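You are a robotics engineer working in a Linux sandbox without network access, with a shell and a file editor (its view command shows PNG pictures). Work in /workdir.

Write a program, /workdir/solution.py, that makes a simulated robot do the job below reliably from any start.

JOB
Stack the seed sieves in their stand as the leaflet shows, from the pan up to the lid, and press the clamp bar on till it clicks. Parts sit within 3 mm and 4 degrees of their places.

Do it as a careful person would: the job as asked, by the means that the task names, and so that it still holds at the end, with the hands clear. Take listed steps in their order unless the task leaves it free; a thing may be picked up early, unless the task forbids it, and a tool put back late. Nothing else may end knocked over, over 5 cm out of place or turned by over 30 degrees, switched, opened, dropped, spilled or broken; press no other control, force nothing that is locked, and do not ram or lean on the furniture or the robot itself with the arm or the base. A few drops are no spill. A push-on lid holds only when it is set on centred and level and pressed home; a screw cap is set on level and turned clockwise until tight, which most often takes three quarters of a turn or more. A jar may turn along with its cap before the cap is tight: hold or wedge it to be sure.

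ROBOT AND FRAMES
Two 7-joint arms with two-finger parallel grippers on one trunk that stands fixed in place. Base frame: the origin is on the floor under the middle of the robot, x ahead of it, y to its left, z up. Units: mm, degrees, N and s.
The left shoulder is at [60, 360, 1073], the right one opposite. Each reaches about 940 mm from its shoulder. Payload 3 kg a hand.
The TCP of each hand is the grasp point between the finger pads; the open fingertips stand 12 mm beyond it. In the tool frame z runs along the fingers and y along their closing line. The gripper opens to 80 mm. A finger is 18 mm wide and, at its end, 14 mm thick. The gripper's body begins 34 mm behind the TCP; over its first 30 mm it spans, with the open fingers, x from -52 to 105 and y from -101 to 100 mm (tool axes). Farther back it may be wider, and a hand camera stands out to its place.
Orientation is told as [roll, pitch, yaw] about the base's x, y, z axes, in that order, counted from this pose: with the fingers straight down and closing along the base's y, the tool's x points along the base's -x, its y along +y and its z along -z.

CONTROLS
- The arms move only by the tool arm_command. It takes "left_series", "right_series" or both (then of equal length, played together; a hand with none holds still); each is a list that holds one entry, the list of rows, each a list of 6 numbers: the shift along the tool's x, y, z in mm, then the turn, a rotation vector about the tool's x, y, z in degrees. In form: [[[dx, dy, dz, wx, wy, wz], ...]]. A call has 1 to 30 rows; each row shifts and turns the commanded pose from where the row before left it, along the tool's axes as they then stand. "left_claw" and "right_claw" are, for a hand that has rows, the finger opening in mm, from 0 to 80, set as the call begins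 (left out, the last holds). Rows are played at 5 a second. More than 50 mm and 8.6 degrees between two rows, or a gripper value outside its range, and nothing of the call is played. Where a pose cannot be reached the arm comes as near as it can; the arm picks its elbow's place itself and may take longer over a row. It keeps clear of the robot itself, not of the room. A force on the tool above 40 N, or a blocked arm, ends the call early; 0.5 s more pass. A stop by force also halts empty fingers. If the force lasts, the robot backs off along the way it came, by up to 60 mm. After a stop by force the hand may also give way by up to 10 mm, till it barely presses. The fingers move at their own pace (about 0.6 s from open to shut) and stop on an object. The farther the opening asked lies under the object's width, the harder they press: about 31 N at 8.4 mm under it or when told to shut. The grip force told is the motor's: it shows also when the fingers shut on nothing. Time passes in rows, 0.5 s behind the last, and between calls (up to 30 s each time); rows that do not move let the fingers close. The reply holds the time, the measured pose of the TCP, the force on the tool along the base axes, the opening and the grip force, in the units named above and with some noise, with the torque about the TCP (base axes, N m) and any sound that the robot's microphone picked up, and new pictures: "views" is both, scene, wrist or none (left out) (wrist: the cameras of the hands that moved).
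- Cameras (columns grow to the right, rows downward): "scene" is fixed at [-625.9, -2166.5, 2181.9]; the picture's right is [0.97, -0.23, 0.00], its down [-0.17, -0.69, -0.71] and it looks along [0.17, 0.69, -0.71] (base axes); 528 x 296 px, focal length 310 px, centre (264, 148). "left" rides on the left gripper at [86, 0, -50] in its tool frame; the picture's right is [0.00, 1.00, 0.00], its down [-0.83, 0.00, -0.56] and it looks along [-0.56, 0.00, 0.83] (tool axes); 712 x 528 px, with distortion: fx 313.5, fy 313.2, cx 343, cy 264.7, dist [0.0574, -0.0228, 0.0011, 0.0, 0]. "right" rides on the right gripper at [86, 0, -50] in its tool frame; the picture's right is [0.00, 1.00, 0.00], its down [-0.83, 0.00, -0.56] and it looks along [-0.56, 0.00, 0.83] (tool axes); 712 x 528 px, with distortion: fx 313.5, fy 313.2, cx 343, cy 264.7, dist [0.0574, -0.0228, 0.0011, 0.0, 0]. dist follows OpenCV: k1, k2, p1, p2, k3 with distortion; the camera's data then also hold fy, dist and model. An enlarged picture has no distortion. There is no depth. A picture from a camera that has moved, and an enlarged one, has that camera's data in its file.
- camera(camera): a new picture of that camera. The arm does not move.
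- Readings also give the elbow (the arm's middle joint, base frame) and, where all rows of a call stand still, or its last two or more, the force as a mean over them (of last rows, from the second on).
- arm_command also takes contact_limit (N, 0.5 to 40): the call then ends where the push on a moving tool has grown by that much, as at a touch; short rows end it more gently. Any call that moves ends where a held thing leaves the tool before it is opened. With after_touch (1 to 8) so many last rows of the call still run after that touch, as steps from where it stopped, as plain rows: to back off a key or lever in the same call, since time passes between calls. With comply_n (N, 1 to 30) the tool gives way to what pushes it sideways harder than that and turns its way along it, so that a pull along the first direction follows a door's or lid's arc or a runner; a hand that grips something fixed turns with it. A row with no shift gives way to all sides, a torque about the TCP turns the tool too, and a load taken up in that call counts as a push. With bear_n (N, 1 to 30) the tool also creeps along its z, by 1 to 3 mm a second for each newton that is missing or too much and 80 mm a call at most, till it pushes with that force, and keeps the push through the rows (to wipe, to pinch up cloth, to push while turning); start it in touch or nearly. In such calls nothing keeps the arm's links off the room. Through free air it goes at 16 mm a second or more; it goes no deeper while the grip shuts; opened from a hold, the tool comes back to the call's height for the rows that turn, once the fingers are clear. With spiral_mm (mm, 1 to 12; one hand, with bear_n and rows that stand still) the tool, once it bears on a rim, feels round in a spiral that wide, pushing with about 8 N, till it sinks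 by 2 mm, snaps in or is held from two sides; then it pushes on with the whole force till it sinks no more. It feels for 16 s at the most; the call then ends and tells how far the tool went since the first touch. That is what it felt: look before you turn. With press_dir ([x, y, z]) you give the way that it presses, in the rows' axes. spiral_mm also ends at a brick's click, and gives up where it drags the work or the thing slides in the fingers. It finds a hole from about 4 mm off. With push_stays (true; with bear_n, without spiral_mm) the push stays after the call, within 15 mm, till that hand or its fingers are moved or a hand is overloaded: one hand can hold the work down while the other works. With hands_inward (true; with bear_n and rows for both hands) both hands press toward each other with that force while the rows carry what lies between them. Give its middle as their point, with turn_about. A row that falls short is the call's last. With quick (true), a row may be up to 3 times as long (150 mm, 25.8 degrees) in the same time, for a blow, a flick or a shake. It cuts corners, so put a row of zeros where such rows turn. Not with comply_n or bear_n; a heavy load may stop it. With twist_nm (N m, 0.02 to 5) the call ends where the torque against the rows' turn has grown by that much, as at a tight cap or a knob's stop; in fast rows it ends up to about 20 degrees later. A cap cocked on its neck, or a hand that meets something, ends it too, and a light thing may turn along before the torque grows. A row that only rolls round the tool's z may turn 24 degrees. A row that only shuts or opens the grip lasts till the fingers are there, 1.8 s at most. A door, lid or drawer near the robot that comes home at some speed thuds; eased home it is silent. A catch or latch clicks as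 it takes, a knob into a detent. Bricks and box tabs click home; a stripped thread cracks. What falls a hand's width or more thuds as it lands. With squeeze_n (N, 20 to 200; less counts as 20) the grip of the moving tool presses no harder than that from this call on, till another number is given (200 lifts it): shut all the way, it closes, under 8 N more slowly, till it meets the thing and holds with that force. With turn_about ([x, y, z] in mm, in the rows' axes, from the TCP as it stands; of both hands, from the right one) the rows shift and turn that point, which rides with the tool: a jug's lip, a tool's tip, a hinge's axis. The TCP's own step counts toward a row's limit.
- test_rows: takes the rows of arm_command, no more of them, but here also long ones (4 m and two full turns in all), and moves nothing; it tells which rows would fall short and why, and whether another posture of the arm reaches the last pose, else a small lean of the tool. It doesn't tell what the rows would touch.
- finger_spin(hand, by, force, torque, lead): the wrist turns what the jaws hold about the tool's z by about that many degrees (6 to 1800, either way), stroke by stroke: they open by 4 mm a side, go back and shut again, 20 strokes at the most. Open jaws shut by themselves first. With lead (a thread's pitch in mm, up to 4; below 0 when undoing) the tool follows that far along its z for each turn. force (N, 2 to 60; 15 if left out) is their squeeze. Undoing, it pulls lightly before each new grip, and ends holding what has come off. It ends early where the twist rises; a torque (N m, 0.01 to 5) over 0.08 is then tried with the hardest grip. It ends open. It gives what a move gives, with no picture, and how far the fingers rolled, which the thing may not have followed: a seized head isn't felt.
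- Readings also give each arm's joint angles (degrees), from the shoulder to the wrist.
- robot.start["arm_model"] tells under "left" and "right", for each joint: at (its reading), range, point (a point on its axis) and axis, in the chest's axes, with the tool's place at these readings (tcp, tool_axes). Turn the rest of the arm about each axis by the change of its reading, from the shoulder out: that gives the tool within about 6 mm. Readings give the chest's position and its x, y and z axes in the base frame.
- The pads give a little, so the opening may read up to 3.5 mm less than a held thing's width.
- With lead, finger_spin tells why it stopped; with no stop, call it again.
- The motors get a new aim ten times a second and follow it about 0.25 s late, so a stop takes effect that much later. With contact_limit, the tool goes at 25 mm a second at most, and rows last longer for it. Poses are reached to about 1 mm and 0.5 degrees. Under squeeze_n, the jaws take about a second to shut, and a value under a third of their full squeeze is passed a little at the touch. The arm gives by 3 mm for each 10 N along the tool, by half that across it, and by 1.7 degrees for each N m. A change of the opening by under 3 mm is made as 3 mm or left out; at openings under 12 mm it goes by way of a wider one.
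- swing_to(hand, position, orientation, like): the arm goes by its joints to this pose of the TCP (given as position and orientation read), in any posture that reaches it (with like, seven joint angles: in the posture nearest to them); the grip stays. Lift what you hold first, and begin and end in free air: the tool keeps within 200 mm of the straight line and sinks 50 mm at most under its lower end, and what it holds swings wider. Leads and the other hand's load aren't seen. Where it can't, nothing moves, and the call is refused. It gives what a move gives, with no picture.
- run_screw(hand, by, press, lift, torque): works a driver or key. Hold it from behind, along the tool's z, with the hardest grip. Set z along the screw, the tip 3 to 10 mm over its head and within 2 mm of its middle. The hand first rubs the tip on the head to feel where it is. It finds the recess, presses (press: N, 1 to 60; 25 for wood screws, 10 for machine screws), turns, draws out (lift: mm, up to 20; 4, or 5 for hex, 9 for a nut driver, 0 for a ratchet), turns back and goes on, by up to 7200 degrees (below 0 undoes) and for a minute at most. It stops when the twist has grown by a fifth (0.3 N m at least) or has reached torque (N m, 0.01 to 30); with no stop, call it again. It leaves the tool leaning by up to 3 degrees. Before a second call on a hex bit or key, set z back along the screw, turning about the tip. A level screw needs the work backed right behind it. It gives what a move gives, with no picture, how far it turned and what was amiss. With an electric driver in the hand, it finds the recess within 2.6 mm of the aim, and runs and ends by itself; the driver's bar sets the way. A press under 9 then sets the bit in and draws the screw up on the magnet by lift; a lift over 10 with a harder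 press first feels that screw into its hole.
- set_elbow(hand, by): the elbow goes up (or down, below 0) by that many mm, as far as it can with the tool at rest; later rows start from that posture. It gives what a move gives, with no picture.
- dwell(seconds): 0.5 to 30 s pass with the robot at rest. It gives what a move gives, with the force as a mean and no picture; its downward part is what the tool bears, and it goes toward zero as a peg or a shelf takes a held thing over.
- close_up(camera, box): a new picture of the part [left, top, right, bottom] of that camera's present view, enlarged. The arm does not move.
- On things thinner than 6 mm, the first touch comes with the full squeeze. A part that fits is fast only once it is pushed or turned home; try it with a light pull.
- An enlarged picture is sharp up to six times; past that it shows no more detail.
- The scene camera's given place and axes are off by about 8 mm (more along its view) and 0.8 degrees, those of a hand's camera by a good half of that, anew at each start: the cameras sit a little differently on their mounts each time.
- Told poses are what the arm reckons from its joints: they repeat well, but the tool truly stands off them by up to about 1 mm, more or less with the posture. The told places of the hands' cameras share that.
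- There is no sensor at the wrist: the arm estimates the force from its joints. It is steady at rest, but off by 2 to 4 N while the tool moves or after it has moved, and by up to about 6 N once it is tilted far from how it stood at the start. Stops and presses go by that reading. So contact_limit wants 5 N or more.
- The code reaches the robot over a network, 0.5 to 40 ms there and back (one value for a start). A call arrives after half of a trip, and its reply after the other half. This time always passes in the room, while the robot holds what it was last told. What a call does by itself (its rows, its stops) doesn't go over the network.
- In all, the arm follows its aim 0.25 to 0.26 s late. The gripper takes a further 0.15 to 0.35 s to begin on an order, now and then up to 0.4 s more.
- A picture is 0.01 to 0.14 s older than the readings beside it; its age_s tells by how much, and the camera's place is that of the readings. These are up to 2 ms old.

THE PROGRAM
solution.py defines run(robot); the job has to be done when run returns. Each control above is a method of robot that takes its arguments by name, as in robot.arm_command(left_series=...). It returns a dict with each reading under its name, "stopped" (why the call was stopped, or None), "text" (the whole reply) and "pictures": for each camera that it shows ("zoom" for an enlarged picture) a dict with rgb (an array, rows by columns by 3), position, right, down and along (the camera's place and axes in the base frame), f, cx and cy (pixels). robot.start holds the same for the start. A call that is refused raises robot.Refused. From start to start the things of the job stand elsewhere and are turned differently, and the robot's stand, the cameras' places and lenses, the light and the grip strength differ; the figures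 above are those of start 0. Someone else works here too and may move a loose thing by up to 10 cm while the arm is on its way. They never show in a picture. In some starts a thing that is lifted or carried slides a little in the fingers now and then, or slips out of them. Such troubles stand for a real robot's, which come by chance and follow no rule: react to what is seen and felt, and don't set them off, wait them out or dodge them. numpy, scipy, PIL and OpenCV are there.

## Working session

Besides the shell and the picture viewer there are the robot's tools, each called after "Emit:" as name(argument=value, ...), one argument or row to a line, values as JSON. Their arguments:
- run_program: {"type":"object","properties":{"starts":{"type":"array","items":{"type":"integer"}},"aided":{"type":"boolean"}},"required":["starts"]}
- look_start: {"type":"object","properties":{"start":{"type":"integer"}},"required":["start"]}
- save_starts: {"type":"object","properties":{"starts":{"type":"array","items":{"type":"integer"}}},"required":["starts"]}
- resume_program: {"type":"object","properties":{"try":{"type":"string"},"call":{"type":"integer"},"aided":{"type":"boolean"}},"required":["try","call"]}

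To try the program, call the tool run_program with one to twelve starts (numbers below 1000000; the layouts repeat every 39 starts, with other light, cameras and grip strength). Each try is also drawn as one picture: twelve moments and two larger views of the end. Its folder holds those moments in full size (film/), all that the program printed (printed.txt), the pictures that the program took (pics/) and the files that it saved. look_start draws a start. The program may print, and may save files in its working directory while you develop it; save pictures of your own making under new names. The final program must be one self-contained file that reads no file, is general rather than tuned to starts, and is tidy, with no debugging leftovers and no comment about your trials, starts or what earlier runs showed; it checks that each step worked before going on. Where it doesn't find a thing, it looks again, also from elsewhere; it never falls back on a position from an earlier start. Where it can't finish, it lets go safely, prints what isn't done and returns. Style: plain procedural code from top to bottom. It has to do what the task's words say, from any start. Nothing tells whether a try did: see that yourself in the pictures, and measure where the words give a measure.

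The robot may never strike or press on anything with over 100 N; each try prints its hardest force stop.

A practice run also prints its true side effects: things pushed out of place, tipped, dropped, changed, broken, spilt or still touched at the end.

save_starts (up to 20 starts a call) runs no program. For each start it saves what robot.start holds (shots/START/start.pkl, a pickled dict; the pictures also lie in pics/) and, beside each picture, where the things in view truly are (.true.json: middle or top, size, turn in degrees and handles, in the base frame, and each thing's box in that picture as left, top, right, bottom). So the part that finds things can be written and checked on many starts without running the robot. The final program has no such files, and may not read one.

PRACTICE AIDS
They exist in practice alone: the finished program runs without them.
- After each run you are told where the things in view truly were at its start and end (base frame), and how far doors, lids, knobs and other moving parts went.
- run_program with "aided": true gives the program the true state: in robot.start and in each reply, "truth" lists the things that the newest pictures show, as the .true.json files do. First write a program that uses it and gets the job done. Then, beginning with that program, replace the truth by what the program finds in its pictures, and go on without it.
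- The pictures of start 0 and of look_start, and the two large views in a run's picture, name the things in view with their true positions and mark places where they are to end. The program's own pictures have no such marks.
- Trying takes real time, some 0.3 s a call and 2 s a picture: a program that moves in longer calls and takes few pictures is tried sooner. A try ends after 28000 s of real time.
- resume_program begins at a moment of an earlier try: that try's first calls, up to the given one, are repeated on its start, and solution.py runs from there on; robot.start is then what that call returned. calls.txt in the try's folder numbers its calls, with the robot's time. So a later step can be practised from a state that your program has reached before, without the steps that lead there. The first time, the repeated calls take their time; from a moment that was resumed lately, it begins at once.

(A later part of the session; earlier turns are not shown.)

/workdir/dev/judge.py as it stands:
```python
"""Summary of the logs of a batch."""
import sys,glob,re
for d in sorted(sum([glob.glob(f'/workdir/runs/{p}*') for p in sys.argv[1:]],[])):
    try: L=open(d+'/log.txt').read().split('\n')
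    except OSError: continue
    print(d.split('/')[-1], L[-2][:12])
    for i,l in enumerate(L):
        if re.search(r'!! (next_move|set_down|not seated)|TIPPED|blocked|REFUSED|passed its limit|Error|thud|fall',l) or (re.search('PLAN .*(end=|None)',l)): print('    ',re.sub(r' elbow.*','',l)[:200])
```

```bash
cd /workdir && python3 dev/t_any.py 014 015 016 018 2>&1 | head -30; (time python3 dev/t_plan.py) 2>&1 | tail -45
```

```text
pan 43 merit [0.85 1.04 1.13] est tilt [0. 0. 0.] margin [0.09 1.04 1.13] z [-4.73 -0.42  2.02] err [1.5  2.93 3.55]
lid 38 merit [1.01 1.03 1.1 ] est tilt [0. 0. 0.] margin [1.01 1.03 1.1 ] z [-0.98  0.15  0.94] err [1.02 2.38 2.58]
bar 70 merit [0.63 0.85 1.03] est tilt [0. 0. 0.] margin [0.63 0.91 1.03] z [-1.05  0.08  0.98] err [0.76 1.79 2.57]
    014_start90 208 bar off=0.47 0 est=0.00 m=0.75 z=-0.97 err=1.09 second=-0.16 st=14.29
    015_start101 187 bar off=0.86 0 est=0.00 m=0.77 z=-0.10 err=0.44 0 0
    018_start124 190 bar off=1.08 0 est=0.00 m=0.63 z=-0.14 err=0.90 0 0
s 289 merit [0.91 0.95 1.06] est tilt [0. 0. 0.] margin [0.91 0.95 1.06] z [-4.19 -0.72  1.08] err [0.88 1.92 2.68]
moved or tipped
    015_start95 168 yellow off=24.93 0 est=0.00 m=1.13 z=0.20 err=16.31 0 0
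    015_start96 314 red off=12.59 90 est=90.54 m=1.00 z=29.84 err=0.64 second=0.78 st=84.11
    015_start96 335 red off=13.55 90 est=90.56 m=1.00 z=29.69 err=0.40 second=0.86 st=83.77
    015_start96 356 red off=13.13 90 est=90.64 m=1.00 z=29.69 err=0.61 second=0.86 st=83.58
    015_start96 377 red off=13.15 90 est=90.54 m=1.00 z=29.91 err=0.45 second=0.88 st=83.75
    015_start96 398 red off=12.77 90 est=90.71 m=1.00 z=29.59 err=0.66 second=0.89 st=83.29
    015_start96 431 red off=12.68 90 est=90.56 m=1.00 z=29.93 err=0.58 second=0.85 st=83.67
    015_start96 452 red off=12.48 90 est=90.51 m=1.00 z=29.44 err=0.56 second=0.88 st=83.79
    015_start96 485 red off=12.53 90 est=90.40 m=1.00 z=29.68 err=0.46 second=0.91 st=83.74
    015_start96 506 red off=12.08 90 est=90.55 m=1.00 z=29.76 err=0.37 second=0.92 st=83.59
    015_start96 527 red off=12.40 90 est=90.53 m=1.00 z=29.77 err=0.61 second=0.88 st=83.93
    015_start96 560 red off=12.69 90 est=90.53 m=1.00 z=29.75 err=0.31 second=0.89 st=83.92
    015_start96 593 red off=12.19 90 est=90.77 m=1.00 z=30.12 err=0.32 second=0.85 st=83.05
    015_start96 626 red off=12.10 90 est=90.49 m=1.00 z=29.74 err=0.35 second=0.88 st=83.66
    016_start109 51 pan off=1.22 19 est=18.97 m=0.89 z=6.30 err=3.57 second=0.53 st=0.00
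    016_start109 72 pan off=1.21 19 est=19.23 m=0.91 z=6.09 err=3.49 second=0.53 st=0.00
    016_start109 93 pan off=1.02 19 est=19.67 m=0.89 z=6.10 err=3.08 second=0.54 st=128.66
    016_start109 114 pan off=1.17 19 est=19.23 m=0.90 z=6.03 err=2.64 second=0.53 st=128.98
    016_start109 135 pan off=1.06 19 est=18.88 m=0.88 z=6.03 err=2.76 second=0.52 st=0.00
    016_start109 156 pan off=1.05 19 est=19.43 m=0.89 z=5.88 err=2.53 second=0.54 st=175.45
    016_start109 177 pan off=0.98 19 est=19.51 m=0.90 z=6.09 err=2.54 second=0.52 st=0.00
    016_start109 198 pan off=1.05 19 est=18.99 m=0.89 z=6.08 err=2.12 second=0.52 st=175.62
0 pan r14/10|blu r14/9|gre r11/9|yel l14 r14/9|ora r14/9|red r14/9|lid r14/7|bar r11/14 6
1 pan r14/10|blu r10/9|gre r14/9|yel l14p25 l14/9|ora r14/9|red l14/9|lid l14p10 l14/7|bar l14o60 l14/14 17
2 pan r14/10|blu r12/9|gre r14/9|yel l14/9|ora l14/9|red l14p15 l14/9|lid l14/7|bar l12p45o60 l14/14 8
3 pan r14/10|blu l14/9|gre l9/8|yel l14p20 l14/9|ora l14/9|red l14/9|lid l14/7|bar l14p15o60 l14/14 7
4 pan r14/10|blu r10/9|gre r14/9|yel r14p20 r14/9|ora r14p5 r14/9|red l8/9|lid l14/7|bar l14/14 8
5 pan r14/10|blu l14/9|gre l14/9|yel r14p25 r14/9|ora r9/9|red r14p10 r14/9|lid r14/7|bar shove(r11 p0 y-180 to106 d20) r14o60 l14/14 11
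6 pan l14/10|blu l14/9|gre l14/9|yel r14p10 r14/9|ora r14/9|red r14/9|lid l14p10 l14/7|bar l14/14 6
7 pan r14/10|blu r14/9|gre r14/9|yel r14p15 r14/9|ora r14/9|red l14/9|lid l14/7|bar l14p15o40 l14/14 6
8 pan r14/10|blu r14/9|gre r14/9|yel r14p20 r14/9|ora l11/8|red r14p10 r14/9|lid l14/7|bar l12o40 l14/14 9
9 pan r14/10|blu r14/9|gre r14/9|yel r14p5 r14/9|ora l14/9|red r14/9|lid r14/7|bar r12p20o60 r14/14 5
10 pan r14/10|blu r14p30 r14/9|gre r14/9|yel r14/9|ora l14p50 l14/9|red l10/9|lid l14/7|bar l14/14 11
11 pan r14/10|blu r14p5 r14/9|gre r14/9|yel r14p30 r14/9|ora r14/9|red r14/9|lid r14/7|bar shove(l4 p0 y-85 to15 d20) r1p25o60 r14/14 114
12 pan r14/10|blu l14p15 l14/9|gre l14/9|yel r14/9|ora r14/9|red r10/9|lid l14/7|bar l14p5o20 l14/14 5
13 pan r14/10|blu l14p5 r14/9|gre r14/9|yel r14/9|ora r14/9|red r14p30 r14/9|lid r14/7|bar r14/14 9
14 pan r14/10|blu r14p5 r14/9|gre r14/9|yel r14p15 r14/9|ora r14/9|red l14/9|lid l14/7|bar l14/14 11
15 pan r14/10|blu l14/9|gre l14/9|yel r14/9|ora r14/9|red l14/9|lid l14/7|bar l14/14 2
16 pan r14/10|blu l14p20 l14/9|gre l14/9|yel l14/9|ora l14 l14/9|red l14p10 l14/9|lid l14/7|bar l14/14 11
17 pan r14/10|blu r14/9|green?|yel l14p30 l14/9|ora l14p10 l14/9|red r14/9|lid r14/7|bar r14/14 9
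18 pan r14/10|blu l14p5 l14/9|gre l14/9|yel r14p5 r14/9|ora r8/4|red l14/9|lid l14/7|bar l12/14 6
19 pan r14/10|blu l14/9|gre l14/9|yel l14p15 l14/9|ora r9/9|red r14/9|lid r14/7|bar r14o60 r14/14 5
20 pan r14/10|blu r14p5 r14/9|gre r12/9|yel r14p15 r14/9|ora r14/9|red r11/9|lid r14/7|bar r14/14 7
21 pan r14/10|blu r14/9|gre r14/9|yel l14p5 r14/9|ora r14/9|red r13p35 r14/9|lid r14/7|bar r14o40 r14/14 9
22 pan r14/10|blu r14/9|green?|yel r14p5 r14/9|ora l14/9|red l14p15 l14/9|lid l14/7|bar l12o40 l14/14 12
23 pan r14/10|blu r14/9|gre r14/9|yel r14p15 r14/9|ora r14/9|red r14/9|lid r14/7|bar r14/14 6
24 pan r14/10|blu r14/9|gre r14/9|yel l14/9|ora l14p15 l14/9|red l14 l14/9|lid l11/7|bar l14o60 r14/14 9
25 pan r14/10|blu r14/9|gre r14/9|yel l14 r14/9|ora r14/9|red l14 r14/9|lid r14/7|bar r13o60 r14/14 9
26 pan r14/10|blu r14/9|gre r14/9|yel r14/9|ora r14/9|red l14p5 l10/9|lid l14/7|bar l14/14 5
27 pan r14/10|blu l14/9|gre l14/9|yel r8/8|ora r12/9|red l13p15 l14/9|lid l14/7|bar l14/14 5
28 pan r14/10|blu l14p5 l14/9|gre l12/9|yel r14/9|ora r14p10 r14/9|red r14/9|lid?|bar shove(l10 p0 y180 to95 d30) l11o20 l14/14 14
29 pan r14/10|blu r12/9|gre r14/9|yel r10/9|ora l14/9|red r14p5 r14/9|lid l9/7|bar l14/14 4
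30 pan r14/10|blu r14/9|gre r14/9|yel l14p20 l14/9|ora r14p10 r14/9|red r14p10 r14/9|lid r14/7|bar r14/14 11
31 pan r14/10|blu r14/9|green?|yel r14p25 r14/9|ora r11/9|red l8/9|lid l14/7|bar l14/14 5
32 pan l14p5 l14/10|blu l14p5 l14/9|gre l14/9|yel r14 r14/9|ora r10/9|red l14/9|lid l14/7|bar l14o40 l14/14 10
33 pan r14/10|blu l14p25 l14/9|gre l14/9|yel l14/9|ora l14/9|red l14/9|lid l14/7|bar l14/14 6
34 pan r14/10|blu r11/9|gre r14/9|yel r2p50 r14/9|ora r14/9|red r10/9|lid r14/7|bar r14o60 r14/14 13
35 pan?|blu l14/9|gre l14/9|yel l14p10 l14/9|ora l14/9|red l14/9|lid l14/7|bar l14/14 4
36 pan r14/10|blu l14p15 l14/9|gre l14/9|yel l14/9|ora l14/9|red l14/9|lid l14/7|bar r14o60 r14/14 4
37 pan r14/10|blu r14/9|gre r14/9|yel r14/9|ora r10/9|red l14p25 l14/9|lid l14/7|bar l14/14 6
38 EARLY ora r2p-25|pan r14/10|blu r14/5|gre r14/9|yel l14 r14/9|ora r14/9|red r14/9|lid r14p35 r14/7|bar r14/14 19

real	7m3.183s
user	7m2.779s
sys	0m0.353s
```

Emit:
run_program(
  starts=[155,159,158,165,166,167,190,161,184,157,174,183],
  aided=true,
)

```text
start 155: the program ran to its end; ended at 686 s after 296 calls; force stops 0; side effects: none; picture: runs/025_start155/film.png
truly, at the start (base frame, mm): sieve stand middle [749.0, -90.0, 832.0], turned -100.0 degrees; seed pan middle [625.0, -253.0, 753.0], turned 97.0 degrees; blue sieve middle [676.0, 88.0, 753.0], turned -133.0 degrees; green sieve middle [636.0, -353.0, 753.0], turned 136.0 degrees; yellow sieve middle [749.0, 226.0, 753.0], turned 51.0 degrees; orange sieve middle [871.0, -32.0, 753.0], turned -70.0 degrees; red sieve middle [588.0, -78.0, 753.0], turned 3.0 degrees; sieve lid middle [896.0, -234.0, 753.0], turned -101.0 degrees; clamp bar middle [762.0, -312.0, 746.0], turned -57.0 degrees
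truly, at the end (base frame, mm): sieve stand middle [750.0, -90.0, 832.0], turned -100.0 degrees; seed pan middle [750.0, -90.0, 767.0], turned 112.0 degrees; blue sieve middle [749.0, -90.0, 788.0], turned -100.0 degrees; green sieve middle [750.0, -90.0, 809.0], turned -100.0 degrees; yellow sieve middle [750.0, -90.0, 830.0], turned -100.0 degrees; orange sieve middle [750.0, -90.0, 851.0], turned -100.0 degrees; red sieve middle [750.0, -90.0, 872.0], turned -100.0 degrees; sieve lid middle [750.0, -90.0, 893.0], turned -99.0 degrees; clamp bar middle [750.0, -90.0, 913.0], turned -100.0 degrees
pan: something is in the hand's way
pan: it slipped out of the fingers
The sieves are stacked and the bar has clicked home.

start 159: the program ran to its end; ended at 637 s after 294 calls; force stops 0; side effects: none; picture: runs/025_start159/film.png
truly, at the start (base frame, mm): sieve stand middle [306.0, -7.0, 832.0], turned -87.0 degrees; seed pan middle [562.0, -119.0, 753.0], turned -1.0 degrees; blue sieve middle [704.0, 137.0, 753.0], turned 90.0 degrees; green sieve middle [347.0, 137.0, 753.0], turned -60.0 degrees; yellow sieve middle [857.0, 55.0, 753.0], turned 75.0 degrees; orange sieve middle [668.0, -82.0, 753.0], turned 84.0 degrees; red sieve middle [452.0, -7.0, 753.0], turned 129.0 degrees; sieve lid middle [584.0, 102.0, 753.0], turned 104.0 degrees; clamp bar middle [423.0, -148.0, 746.0], turned 19.0 degrees; leaflet middle [526.0, -322.0, 873.0], turned 175.0 degrees
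truly, at the end (base frame, mm): sieve stand middle [306.0, -7.0, 832.0], turned -87.0 degrees; seed pan middle [306.0, -7.0, 767.0], turned -2.0 degrees; blue sieve middle [306.0, -8.0, 788.0], turned -88.0 degrees; green sieve middle [307.0, -8.0, 809.0], turned -88.0 degrees; yellow sieve middle [307.0, -8.0, 830.0], turned -87.0 degrees; orange sieve middle [306.0, -8.0, 851.0], turned -87.0 degrees; red sieve middle [305.0, -8.0, 872.0], turned -87.0 degrees; sieve lid middle [305.0, -8.0, 893.0], turned 85.0 degrees; clamp bar middle [306.0, -7.0, 913.0], turned -87.0 degrees
lid: it slipped out of the fingers
bar: it slipped out of the fingers
The sieves are stacked and the bar has clicked home.

start 158: the program ran to its end; ended at 529 s after 245 calls; force stops 0; side effects: none; picture: runs/025_start158/film.png
truly, at the start (base frame, mm): sieve stand middle [581.0, -49.0, 832.0], turned -90.0 degrees; seed pan middle [436.0, -11.0, 753.0], turned 76.0 degrees; blue sieve middle [728.0, -138.0, 753.0], turned -110.0 degrees; green sieve middle [324.0, 83.0, 753.0], turned -47.0 degrees; yellow sieve middle [724.0, -41.0, 753.0], turned -83.0 degrees; orange sieve middle [708.0, 114.0, 753.0], turned -57.0 degrees; red sieve middle [850.0, 106.0, 753.0], turned 60.0 degrees; sieve lid middle [474.0, 109.0, 753.0], turned -33.0 degrees; clamp bar middle [348.0, -114.0, 746.0], turned -2.0 degrees; leaflet middle [496.0, -302.0, 873.0], turned 176.0 degrees
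truly, at the end (base frame, mm): sieve stand middle [581.0, -49.0, 832.0], turned -90.0 degrees; seed pan middle [581.0, -50.0, 767.0], turned 72.0 degrees; blue sieve middle [581.0, -50.0, 788.0], turned -89.0 degrees; green sieve middle [581.0, -50.0, 809.0], turned -90.0 degrees; yellow sieve middle [582.0, -49.0, 830.0], turned -91.0 degrees; orange sieve middle [581.0, -49.0, 851.0], turned -90.0 degrees; red sieve middle [582.0, -49.0, 872.0], turned -90.0 degrees; sieve lid middle [582.0, -49.0, 893.0], turned -33.0 degrees; clamp bar middle [581.0, -49.0, 913.0], turned 90.0 degrees
The sieves are stacked and the bar has clicked home.

start 165: the program ran to its end; ended at 477 s after 226 calls; force stops 0; side effects: none; picture: runs/025_start165/film.png
truly, at the start (base frame, mm): sieve stand middle [556.0, -125.0, 832.0], turned 169.0 degrees; seed pan middle [298.0, -1.0, 753.0], turned 160.0 degrees; blue sieve middle [409.0, 35.0, 753.0], turned -8.0 degrees; yellow sieve middle [734.0, -182.0, 753.0], turned 174.0 degrees; orange sieve middle [778.0, 82.0, 753.0], turned -129.0 degrees; red sieve middle [797.0, -92.0, 753.0], turned -122.0 degrees; sieve lid middle [649.0, 16.0, 753.0], turned -162.0 degrees; clamp bar middle [518.0, -229.0, 746.0], turned -10.0 degrees; leaflet middle [525.0, -418.0, 873.0], turned 176.0 degrees
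truly, at the end (base frame, mm): sieve stand middle [556.0, -125.0, 832.0], turned 169.0 degrees; seed pan middle [557.0, -125.0, 767.0], turned 163.0 degrees; blue sieve middle [557.0, -125.0, 788.0], turned -11.0 degrees; green sieve middle [557.0, -125.0, 809.0], turned -12.0 degrees; yellow sieve middle [556.0, -125.0, 830.0], turned -11.0 degrees; orange sieve middle [556.0, -124.0, 851.0], turned -11.0 degrees; red sieve middle [557.0, -124.0, 872.0], turned -12.0 degrees; sieve lid middle [557.0, -125.0, 893.0], turned -162.0 degrees; clamp bar middle [556.0, -125.0, 913.0], turned -11.0 degrees
The sieves are stacked and the bar has clicked home.

start 166: the program ran to its end; ended at 604 s after 253 calls; force stops 0; side effects: none; picture: runs/025_start166/film.png
truly, at the start (base frame, mm): sieve stand middle [621.0, 10.0, 832.0], turned -175.0 degrees; seed pan middle [699.0, -100.0, 753.0], turned 7.0 degrees; blue sieve middle [830.0, -24.0, 753.0], turned -57.0 degrees; green sieve middle [480.0, 39.0, 753.0], turned -66.0 degrees; yellow sieve middle [810.0, -126.0, 753.0], turned -3.0 degrees; orange sieve middle [886.0, 82.0, 753.0], turned -109.0 degrees; red sieve middle [766.0, 89.0, 753.0], turned -140.0 degrees; sieve lid middle [415.0, 141.0, 753.0], turned -25.0 degrees; clamp bar middle [455.0, -78.0, 746.0], turned 174.0 degrees; leaflet middle [615.0, -313.0, 873.0], turned -179.0 degrees
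truly, at the end (base frame, mm): sieve stand middle [621.0, 10.0, 832.0], turned -175.0 degrees; seed pan middle [622.0, 10.0, 767.0], turned 5.0 degrees; blue sieve middle [621.0, 11.0, 788.0], turned -174.0 degrees; green sieve middle [622.0, 11.0, 809.0], turned -175.0 degrees; yellow sieve middle [622.0, 10.0, 830.0], turned -175.0 degrees; orange sieve middle [621.0, 10.0, 851.0], turned -175.0 degrees; red sieve middle [621.0, 9.0, 872.0], turned -175.0 degrees; sieve lid middle [620.0, 10.0, 893.0], turned -25.0 degrees; clamp bar middle [621.0, 10.0, 913.0], turned -175.0 degrees
pan: it slipped out of the fingers
The sieves are stacked and the bar has clicked home.

start 167: the program ran to its end; ended at 1122 s after 372 calls; force stops 0; side effects: none; picture: runs/025_start167/film.png
truly, at the start (base frame, mm): sieve stand middle [489.0, -91.0, 832.0], turned 2.0 degrees; seed pan middle [494.0, 37.0, 753.0], turned 20.0 degrees; blue sieve middle [659.0, -62.0, 753.0], turned 26.0 degrees; green sieve middle [333.0, -152.0, 753.0], turned 178.0 degrees; yellow sieve middle [874.0, -45.0, 753.0], turned -90.0 degrees; orange sieve middle [687.0, -179.0, 753.0], turned 161.0 degrees; red sieve middle [651.0, 34.0, 753.0], turned 97.0 degrees; sieve lid middle [380.0, 93.0, 753.0], turned 58.0 degrees; clamp bar middle [509.0, -194.0, 746.0], turned -165.0 degrees; leaflet middle [481.0, -347.0, 873.0], turned 178.0 degrees
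truly, at the end (base frame, mm): sieve stand middle [489.0, -91.0, 832.0], turned 2.0 degrees; seed pan middle [488.0, -91.0, 767.0], turned 19.0 degrees; blue sieve middle [488.0, -91.0, 788.0], turned -178.0 degrees; green sieve middle [489.0, -91.0, 809.0], turned -178.0 degrees; yellow sieve middle [488.0, -91.0, 830.0], turned -178.0 degrees; orange sieve middle [488.0, -92.0, 851.0], turned -178.0 degrees; red sieve middle [489.0, -92.0, 872.0], turned -179.0 degrees; sieve lid middle [488.0, -91.0, 893.0], turned 58.0 degrees; clamp bar middle [489.0, -91.0, 913.0], turned -178.0 degrees
yellow: it is not where it was
The sieves are stacked and the bar has clicked home.

start 190: the program ran to its end; ended at 569 s after 242 calls; force stops 0; side effects: none; picture: runs/025_start190/film.png
truly, at the start (base frame, mm): sieve stand middle [572.0, -69.0, 832.0], turned -93.0 degrees; seed pan middle [378.0, 12.0, 753.0], turned -32.0 degrees; blue sieve middle [698.0, -101.0, 753.0], turned -75.0 degrees; green sieve middle [460.0, 115.0, 753.0], turned 24.0 degrees; yellow sieve middle [898.0, -63.0, 753.0], turned -64.0 degrees; orange sieve middle [719.0, 10.0, 753.0], turned -177.0 degrees; red sieve middle [701.0, 103.0, 753.0], turned -70.0 degrees; sieve lid middle [585.0, 124.0, 753.0], turned -33.0 degrees; clamp bar middle [401.0, -137.0, 746.0], turned -170.0 degrees; leaflet middle [612.0, -322.0, 873.0], turned 178.0 degrees
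truly, at the end (base frame, mm): sieve stand middle [572.0, -69.0, 832.0], turned -93.0 degrees; seed pan middle [573.0, -68.0, 767.0], turned -31.0 degrees; blue sieve middle [573.0, -68.0, 788.0], turned -92.0 degrees; green sieve middle [573.0, -69.0, 809.0], turned -92.0 degrees; yellow sieve middle [574.0, -69.0, 830.0], turned -93.0 degrees; orange sieve middle [573.0, -69.0, 851.0], turned -92.0 degrees; red sieve middle [573.0, -69.0, 872.0], turned -93.0 degrees; sieve lid middle [573.0, -68.0, 893.0], turned -33.0 degrees; clamp bar middle [572.0, -69.0, 913.0], turned -93.0 degrees
The sieves are stacked and the bar has clicked home.

start 161: the program ran to its end; ended at 664 s after 292 calls; force stops 0; side effects: none; picture: runs/025_start161/film.png
truly, at the start (base frame, mm): sieve stand middle [505.0, 19.0, 832.0], turned 175.0 degrees; seed pan middle [344.0, -53.0, 753.0], turned 23.0 degrees; blue sieve middle [782.0, 108.0, 753.0], turned -69.0 degrees; green sieve middle [491.0, -135.0, 753.0], turned -147.0 degrees; yellow sieve middle [880.0, -89.0, 753.0], turned -97.0 degrees; orange sieve middle [584.0, 130.0, 753.0], turned -70.0 degrees; red sieve middle [668.0, 28.0, 753.0], turned -150.0 degrees; sieve lid middle [330.0, -145.0, 753.0], turned 104.0 degrees; clamp bar middle [651.0, -141.0, 746.0], turned 16.0 degrees; leaflet middle [632.0, -311.0, 873.0], turned -174.0 degrees
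truly, at the end (base frame, mm): sieve stand middle [505.0, 19.0, 832.0], turned 175.0 degrees; seed pan middle [505.0, 19.0, 767.0], turned 21.0 degrees; blue sieve middle [505.0, 19.0, 788.0], turned -4.0 degrees; green sieve middle [506.0, 20.0, 809.0], turned -4.0 degrees; yellow sieve middle [506.0, 19.0, 830.0], turned -5.0 degrees; orange sieve middle [505.0, 19.0, 851.0], turned -5.0 degrees; red sieve middle [506.0, 18.0, 872.0], turned -5.0 degrees; sieve lid middle [506.0, 19.0, 893.0], turned 106.0 degrees; clamp bar middle [505.0, 19.0, 913.0], turned -5.0 degrees
orange: it slipped out of the fingers
The sieves are stacked and the bar has clicked home.

start 184: the program ran to its end; ended at 661 s after 291 calls; force stops 0; side effects: none; picture: runs/025_start184/film.png
truly, at the start (base frame, mm): sieve stand middle [532.0, -33.0, 832.0], turned 167.0 degrees; seed pan middle [395.0, 85.0, 753.0], turned 177.0 degrees; blue sieve middle [809.0, 80.0, 753.0], turned 64.0 degrees; green sieve middle [566.0, 101.0, 753.0], turned 29.0 degrees; yellow sieve middle [735.0, -128.0, 753.0], turned -157.0 degrees; orange sieve middle [693.0, -35.0, 753.0], turned 179.0 degrees; red sieve middle [665.0, 100.0, 753.0], turned -174.0 degrees; sieve lid middle [338.0, -76.0, 753.0], turned 174.0 degrees; clamp bar middle [476.0, -160.0, 746.0], turned 5.0 degrees; leaflet middle [569.0, -326.0, 873.0], turned 180.0 degrees
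truly, at the end (base frame, mm): sieve stand middle [532.0, -33.0, 832.0], turned 167.0 degrees; seed pan middle [533.0, -33.0, 767.0], turned 167.0 degrees; blue sieve middle [532.0, -33.0, 788.0], turned -13.0 degrees; green sieve middle [532.0, -33.0, 809.0], turned -13.0 degrees; yellow sieve middle [532.0, -33.0, 830.0], turned -13.0 degrees; orange sieve middle [531.0, -32.0, 851.0], turned -13.0 degrees; red sieve middle [531.0, -32.0, 872.0], turned -13.0 degrees; sieve lid middle [531.0, -33.0, 893.0], turned 179.0 degrees; clamp bar middle [532.0, -33.0, 913.0], turned -14.0 degrees
orange: it is not where it was
The sieves are stacked and the bar has clicked home.

start 157: the program ran to its end; ended at 610 s after 263 calls; force stops 0; side effects: none; picture: runs/025_start157/film.png
truly, at the start (base frame, mm): sieve stand middle [525.0, -7.0, 832.0], turned -180.0 degrees; seed pan middle [496.0, 125.0, 753.0], turned -140.0 degrees; blue sieve middle [675.0, 87.0, 753.0], turned 180.0 degrees; green sieve middle [593.0, 145.0, 753.0], turned -107.0 degrees; yellow sieve middle [859.0, 17.0, 753.0], turned 10.0 degrees; orange sieve middle [756.0, -93.0, 753.0], turned -114.0 degrees; red sieve middle [773.0, 128.0, 753.0], turned 122.0 degrees; sieve lid middle [693.0, 5.0, 753.0], turned -160.0 degrees; clamp bar middle [388.0, 13.0, 746.0], turned -100.0 degrees; leaflet middle [596.0, -312.0, 873.0], turned 172.0 degrees
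truly, at the end (base frame, mm): sieve stand middle [525.0, -7.0, 832.0], turned -180.0 degrees; seed pan middle [525.0, -7.0, 767.0], turned -132.0 degrees; blue sieve middle [525.0, -8.0, 788.0], turned 180.0 degrees; green sieve middle [525.0, -7.0, 809.0], turned 180.0 degrees; yellow sieve middle [526.0, -7.0, 830.0], turned 180.0 degrees; orange sieve middle [525.0, -8.0, 851.0], turned -180.0 degrees; red sieve middle [526.0, -8.0, 872.0], turned -179.0 degrees; sieve lid middle [525.0, -7.0, 893.0], turned 161.0 degrees; clamp bar middle [525.0, -7.0, 913.0], turned -180.0 degrees
The sieves are stacked and the bar has clicked home.

start 174: the program ran to its end; ended at 483 s after 227 calls; force stops 0; side effects: none; picture: runs/025_start174/film.png
truly, at the start (base frame, mm): sieve stand middle [570.0, -18.0, 832.0], turned 180.0 degrees; seed pan middle [558.0, 108.0, 753.0], turned -46.0 degrees; blue sieve middle [811.0, 66.0, 753.0], turned 94.0 degrees; green sieve middle [675.0, 144.0, 753.0], turned -54.0 degrees; yellow sieve middle [716.0, -81.0, 753.0], turned -149.0 degrees; orange sieve middle [580.0, -127.0, 753.0], turned 26.0 degrees; red sieve middle [707.0, 49.0, 753.0], turned 85.0 degrees; sieve lid middle [388.0, 25.0, 753.0], turned -124.0 degrees; clamp bar middle [411.0, -151.0, 746.0], turned -18.0 degrees; leaflet middle [636.0, -307.0, 873.0], turned 179.0 degrees
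truly, at the end (base frame, mm): sieve stand middle [570.0, -18.0, 832.0], turned 180.0 degrees; seed pan middle [570.0, -18.0, 767.0], turned -49.0 degrees; blue sieve middle [570.0, -19.0, 788.0], turned -180.0 degrees; green sieve middle [571.0, -19.0, 809.0], turned -180.0 degrees; yellow sieve middle [570.0, -19.0, 830.0], turned -179.0 degrees; orange sieve middle [570.0, -18.0, 851.0], turned 180.0 degrees; red sieve middle [570.0, -19.0, 872.0], turned 180.0 degrees; sieve lid middle [570.0, -19.0, 893.0], turned -124.0 degrees; clamp bar middle [570.0, -18.0, 913.0], turned 0.0 degrees
The sieves are stacked and the bar has clicked home.

start 183: the program ran to its end; ended at 495 s after 242 calls; force stops 0; side effects: none; picture: runs/025_start183/film.png
truly, at the start (base frame, mm): sieve stand middle [574.0, 28.0, 832.0], turned -8.0 degrees; seed pan middle [292.0, -20.0, 753.0], turned 77.0 degrees; blue sieve middle [598.0, -154.0, 753.0], turned -135.0 degrees; green sieve middle [717.0, 120.0, 753.0], turned 66.0 degrees; yellow sieve middle [756.0, -144.0, 753.0], turned 25.0 degrees; orange sieve middle [599.0, 143.0, 753.0], turned -37.0 degrees; red sieve middle [791.0, 22.0, 753.0], turned -102.0 degrees; sieve lid middle [385.0, 49.0, 753.0], turned -12.0 degrees; clamp bar middle [344.0, -94.0, 746.0], turned -170.0 degrees; leaflet middle [565.0, -337.0, 873.0], turned -174.0 degrees
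truly, at the end (base frame, mm): sieve stand middle [574.0, 28.0, 832.0], turned -8.0 degrees; seed pan middle [574.0, 28.0, 767.0], turned 68.0 degrees; blue sieve middle [574.0, 27.0, 788.0], turned -8.0 degrees; green sieve middle [573.0, 27.0, 809.0], turned -9.0 degrees; yellow sieve middle [572.0, 28.0, 830.0], turned -9.0 degrees; orange sieve middle [573.0, 28.0, 851.0], turned -8.0 degrees; red sieve middle [573.0, 28.0, 872.0], turned -8.0 degrees; sieve lid middle [573.0, 27.0, 893.0], turned -12.0 degrees; clamp bar middle [574.0, 28.0, 913.0], turned 172.0 degrees
pan: it is not where it was
The sieves are stacked and the bar has clicked home.
```

```bash
cd /workdir && python3 dev/judge.py 025
```

```text
025_start155  686.0 END
      141.5 !! next_move something is in the hand's way
      203.3       #74 r 5 {contact_limit=9.00} -> [751.1 -90.5 971.0] [0.2 -0.3 46.7] F [0.1 0.1 0.2] w 18.10 stopped in row 1 (right hand): the held thing left the tool; the commanded pose is now the thud
      204.4 !! next_move it slipped out of the fingers
025_start157  610.2 END
      450.0 PLAN bar {hand=left yaw=155.32 pitch=0.00 point=[376.0 -84.1 755.5] end=[379.0 -66.4 755.5] opening=0.00} 3.53
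      470.1 PLAN bar {hand=left yaw=155.39 pitch=0.00 point=[376.2 -84.3 755.5] end=[379.2 -66.6 755.5] opening=0.00} 3.31
025_start158  529.2 END
      374.7 PLAN bar {hand=left yaw=133.41 pitch=0.00 point=[445.0 -112.7 755.5] end=[427.0 -112.2 755.5] opening=0.00} 2.08
      395.0 PLAN bar {hand=left yaw=133.27 pitch=0.00 point=[445.9 -113.0 755.5] end=[427.9 -112.5 755.5] opening=0.00} 3.16
025_start159  636.6 END
      405.1       #181 swing l -> [527.1 59.8 1074.8] [-0.1 0.0 49.8] J (22 1 11 117 0 62 83) w 0.00 stopped (left hand): the held thing left the tool; the commanded pose is now the measured  thud
      406.4 !! next_move it slipped out of the fingers
      535.2 !! next_move it slipped out of the fingers
025_start161  664.3 END
      311.3       #127 r 12  -> [584.2 129.4 1039.6] [-0.2 0.1 -136.0] F [0.8 0.2 -1.3] w 0.00 stopped in row 12 (right hand): the held thing left the tool; the commanded pose is now th thud
      314.7 !! set_down it slipped out of the fingers
      314.7 !! next_move it slipped out of the fingers
      512.1 PLAN bar {hand=right yaw=286.04 pitch=0.00 point=[665.1 -164.8 755.5] end=[657.3 -137.9 755.5] opening=0.00} 1.44
      534.2 PLAN bar {hand=right yaw=286.10 pitch=0.00 point=[665.0 -164.8 755.5] end=[657.2 -137.9 755.5] opening=0.00} 1.46
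025_start165  477.1 END
025_start166  603.5 END
       77.8       #30 r 5 {contact_limit=9.00} -> [618.8 10.8 873.5] [0.0 -0.2 151.8] F [0.2 -0.3 0.4] w 45.70 stopped in row 3 (right hand): the held thing left the tool; the commanded pose is now the thu
       83.0 !! next_move it slipped out of the fingers
025_start167 1121.6 END
      302.5 !! next_move it is not where it was
      547.9 PLAN bar {hand=left yaw=290.41 pitch=0.00 point=[411.3 -206.7 755.5] end=[438.3 -199.3 755.5] opening=0.00} 34.18
      595.3 PLAN bar {hand=left yaw=285.40 pitch=0.00 point=[414.6 -214.0 755.5] end=[432.0 -209.3 755.5] opening=0.00} 33.33
      667.3 PLAN bar {hand=right yaw=290.34 pitch=0.00 point=[420.2 -204.0 755.5] end=[437.6 -199.2 755.5] opening=0.00} 46.89
      713.8 PLAN bar {hand=right yaw=290.51 pitch=0.00 point=[421.1 -203.8 755.5] end=[438.4 -199.0 755.5] opening=0.00} 62.55
      774.3 PLAN bar {hand=left yaw=254.78 pitch=0.00 point=[549.0 -217.6 755.5] end=[544.4 -200.2 755.5] opening=0.00} 34.26
      817.5 PLAN bar {hand=left yaw=254.71 pitch=0.00 point=[549.2 -218.5 755.5] end=[544.7 -201.1 755.5] opening=0.00} 39.85
      878.0 PLAN bar {hand=right yaw=295.94 pitch=0.00 point=[428.3 -195.5 755.5] end=[445.6 -190.6 755.5] opening=0.00} 42.80
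      924.6 PLAN bar {hand=right yaw=296.08 pitch=0.00 point=[428.7 -195.2 755.5] end=[446.0 -190.2 755.5] opening=0.00} 41.42
025_start174  482.8 END
025_start183  494.8 END
       63.5 !! next_move it is not where it was
025_start184  660.9 END
      358.0 !! next_move it is not where it was
      518.3 PLAN bar {hand=left yaw=274.59 pitch=0.00 point=[484.6 -187.5 755.5] end=[481.6 -149.6 755.5] opening=0.00} 3.40
      537.2 PLAN bar {hand=left yaw=274.53 pitch=0.00 point=[485.0 -187.6 755.5] end=[482.0 -149.8 755.5] opening=0.00} 2.85
025_start190  568.8 END
      246.2 REFUSED swing_to it found no way there; nothing moved
      253.3 REFUSED swing_to it found no way there; nothing moved
      416.8 PLAN bar {hand=left yaw=10.42 pitch=0.00 point=[312.2 -153.0 755.5] end=[329.9 -149.7 755.5] opening=0.00} 2.38
      437.7 PLAN bar {hand=left yaw=10.49 pitch=0.00 point=[313.3 -152.9 755.5] end=[331.0 -149.7 755.5] opening=0.00} 3.91
```

View /workdir/runs/025_start167/film.png

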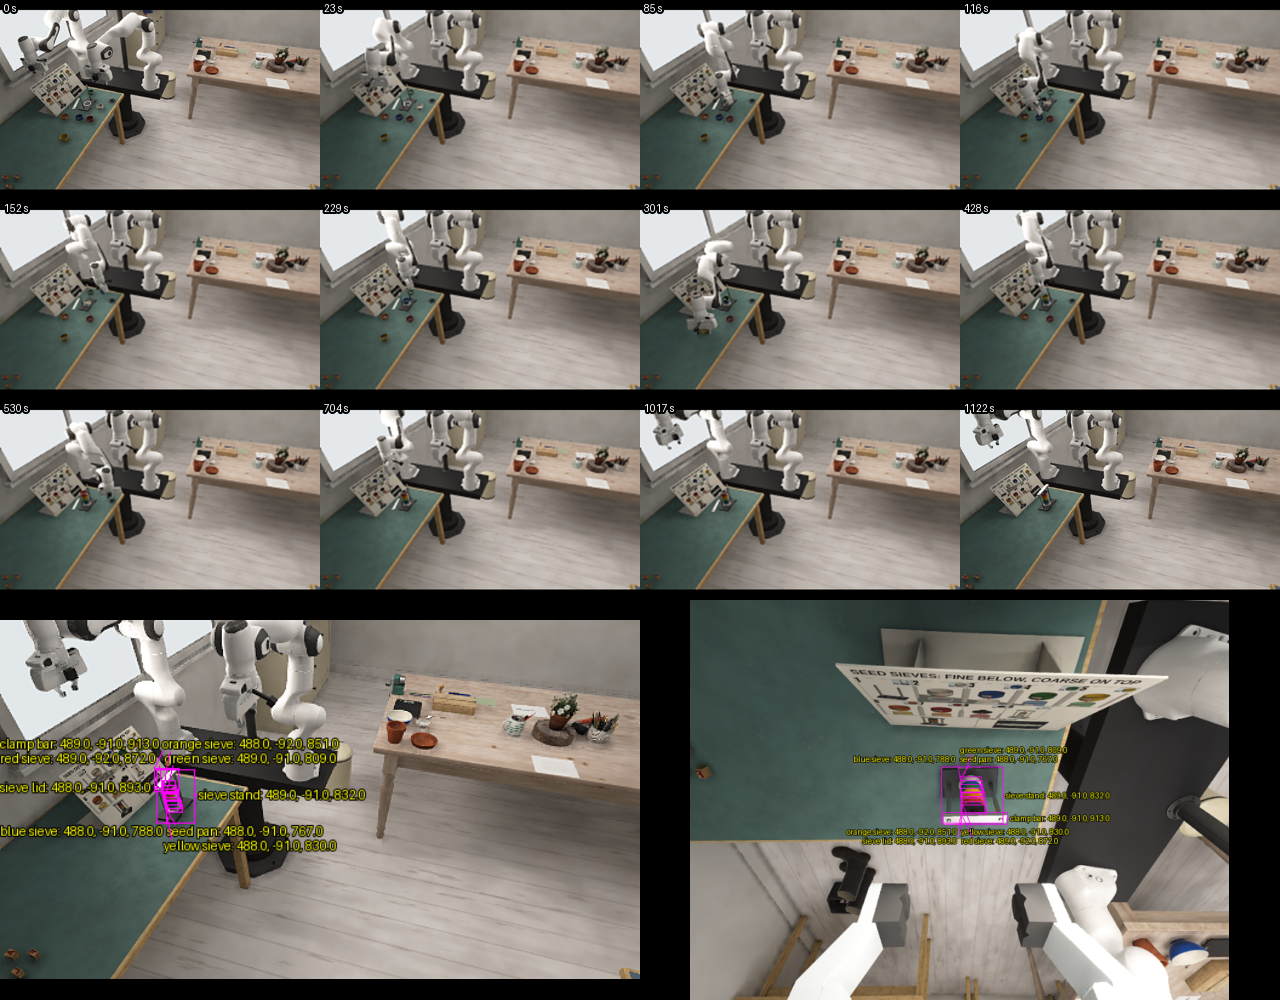

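```bash
cd /workdir && ls view | head -80; ls; ls runs | sed 's/_start.*//' | uniq -c
```

```text
a.png
layouts0.png
layouts1.png
m.png
m1.png
m2.png
m3.png
dev
pics
runs
shots
solution.py
src
start0
view
      1 002
      1 004
      1 005
      1 006
      1 007
      1 008
     12 009
      1 010
     12 011
      1 012
      1 013
      2 014
     12 015
     12 016
      1 017
     12 018
      1 019
      1 020
      1 021
      1 022
      1 023
      1 024
     12 025
```

```bash
cd /workdir && ls runs/002*/ runs/002*/pics runs/004*/pics runs/005*/pics | head -90; cat dev/data.py
```

```text
runs/002_start1/:
pics

runs/002_start1/pics:
000_left.json
000_left.png
000_right.json
000_right.png
000_scene.json
000_scene.png

runs/004_start0/pics:
000_left.json
000_left.png
000_right.json
000_right.png
000_scene.json
000_scene.png
003_right.json
003_right.png
004_zoom.json
004_zoom.png
005_zoom.json
005_zoom.png
006_zoom.json
006_zoom.png
007_zoom.json
007_zoom.png
008_zoom.json
008_zoom.png
012_right.json
012_right.png
013_zoom.json
013_zoom.png
014_zoom.json
014_zoom.png
015_zoom.json
015_zoom.png
016_zoom.json
016_zoom.png
017_zoom.json
017_zoom.png
018_zoom.json
018_zoom.png
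019_zoom.json
019_zoom.png

runs/005_start0/pics:
000_left.json
000_left.png
000_right.json
000_right.png
000_scene.json
000_scene.png
006_left.json
006_left.png
007_zoom.json
007_zoom.png
009_left.json
009_left.png
010_zoom.json
010_zoom.png
012_left.json
012_left.png
013_zoom.json
013_zoom.png
016_left.json
016_left.png
017_zoom.json
017_zoom.png
021_left.json
021_left.png
022_zoom.json
022_zoom.png
024_left.json
024_left.png
025_zoom.json
025_zoom.png
029_left.json
029_left.png
030_zoom.json
030_zoom.png
import pickle,glob,sys,numpy as np,cv2,importlib.util
from scipy.spatial.transform import Rotation as Rot
NAMES={'seed pan':'pan','sieve lid':'lid','clamp bar':'bar','sieve stand':'stand','leaflet':'leaflet',**{c+' sieve':c for c in 'blue green yellow orange red'.split()}}
def load(parts='a_head b_vision c_fit d_plan e_act'.split()):
    import types,os
    m=types.ModuleType('sol'); src=''.join(open(f'/workdir/src/{p}.py').read() for p in parts if os.path.exists(f'/workdir/src/{p}.py'))
    open('/tmp/sol.py','w').write(src); exec(compile(src,'/tmp/sol.py','exec'),m.__dict__); return m
def reading(l,w=80):
    h=l['hand']; p,R=l['pose']
    return {'pictures':{h:l['pic']},h+'_position':p,h+'_orientation':Rot.from_matrix(R@np.diag([-1.,1,-1])).as_euler('xyz',degrees=True),h+'_gripper_width':w}
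def truth(L):
    T={}
    for l in L:
        for t in l['truth'] or []:
            if t['name'] in NAMES: T.setdefault(NAMES[t['name']],t)
    return T
SURVEYS=sorted(glob.glob('/workdir/runs/009_start*/log.pkl'))
def overlay(S,view,name,centre,axes,size=300,im=None,crop=True):
    eye=(S.camera_pose(view)[0]-centre)@axes; E=S.outline(name,eye,axes[2,2]>.95)
    px,n,off,st,seen=S.find_edges(view,E,centre,axes,3)
    c=(px.min(0)+px.max(0))/2; r=(px.max(0)-px.min(0)).max()*.62+4; s=size/2/r
    rgb=view['picture']['rgb'][...,::-1].astype('f'); 
    M=np.array([[s,0,size/2-s*c[0]],[0,s,size/2-s*c[1]]]); im=cv2.warpAffine(rgb,M,(size,size),flags=cv2.INTER_CUBIC)
    im=(255*np.clip(im/max(np.percentile(im,97),1),0,1)**.7).astype('u1')
    for p,o,t,f in zip(px,off,st,seen):
        q=(p-c)*s+size/2
        if np.abs(q).max()<1e4: cv2.circle(im,(int(q[0]*16),int(q[1]*16)),16,(128,128,128) if not f else (0,255,0) if t>.5 and abs(o)<1.5 else (0,0,255),-1,cv2.LINE_AA,4)
    return im
def sheet(tiles,cols,f='view/m.png'):
    tiles=list(tiles)
    while len(tiles)%cols: tiles.append(np.zeros_like(tiles[0]))
    cv2.imwrite(f,np.vstack([np.hstack(tiles[i:i+cols]) for i in range(0,len(tiles),cols)]))
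from layouts import things
def layout(s):
    T={NAMES[k]:t for k,t in things(s).items() if k in NAMES}
    for f in glob.glob('runs/00[789]_start*/log.pkl'):
        if int(f.split('start')[1].split('/')[0])%39==s:
            for k,t in truth(pickle.load(open(f,'rb'))).items(): T.setdefault(k,t)
    return T
def views_of(run):
    out=[]
    with open(f'/workdir/runs/{run}/views.pkl','rb') as f:
        while True:
            try: v=pickle.load(f)
            except EOFError: return out
            v['T']={NAMES[t['name']]:t for t in v['truth'] or [] if t['name'] in NAMES}; out.append(v)
def view_of(S,v,mount=None):
    h=v['hand']; r=dict(v['reading']); pic=dict(r['pictures'][h]); pic['rgb']=cv2.imdecode(pic['rgb'],1); r['pictures']={h:pic}
    return S.make_view(r,h,v['mount'].copy() if mount is None else mount)
```

```bash
cd /workdir && python3 - <<'EOF'
import cv2,numpy as np,glob
fs=sorted(glob.glob('runs/004_start0/pics/*zoom.png'))
ims=[cv2.resize(cv2.imread(f),(400,300)) for f in fs][:12]
while len(ims)%4: ims.append(ims[0]*0)
cv2.imwrite('view/m.png',np.vstack([np.hstack(ims[i:i+4]) for i in range(0,len(ims),4)]))
EOF
```

```text
(no output)
```

View /workdir/view/m.png

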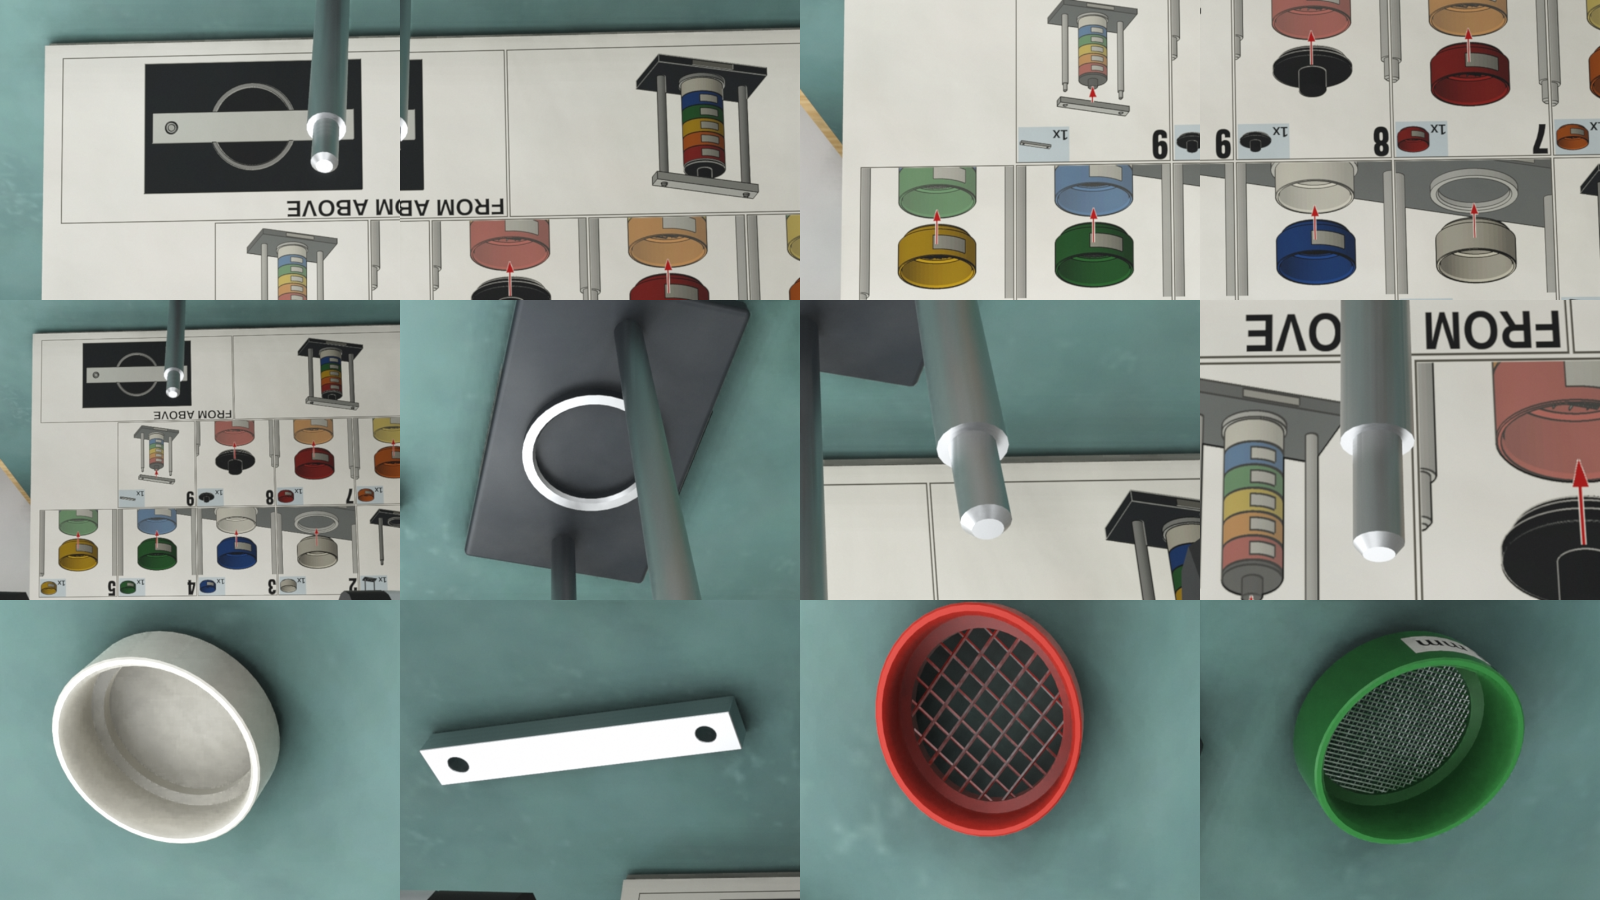

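```bash
cd /workdir && python3 - <<'EOF'
import cv2,numpy as np,glob
fs=sorted(glob.glob('runs/005_start0/pics/*zoom.png')+glob.glob('runs/006_start*/pics/*zoom.png'))
print(fs)
ims=[cv2.resize(cv2.imread(f),(533,400)) for f in fs][:9]
ims=[(255*(i/255.)**.6).astype('u1') for i in ims]
while len(ims)%3: ims.append(ims[0]*0)
cv2.imwrite('view/m.png',np.vstack([np.hstack(ims[i:i+3]) for i in range(0,len(ims),3)]))
EOF
cat shots/0/*scene*.true.json 2>/dev/null | head -60; ls shots | head -50
```

```text
['runs/005_start0/pics/007_zoom.png', 'runs/005_start0/pics/010_zoom.png', 'runs/005_start0/pics/013_zoom.png', 'runs/005_start0/pics/017_zoom.png', 'runs/005_start0/pics/022_zoom.png', 'runs/005_start0/pics/025_zoom.png', 'runs/005_start0/pics/030_zoom.png']
0
1
10
11
12
13
14
15
16
17
18
19
2
20
21
22
23
24
25
26
27
28
29
3
30
31
32
33
34
35
36
37
38
39
4
5
6
7
8
9
```

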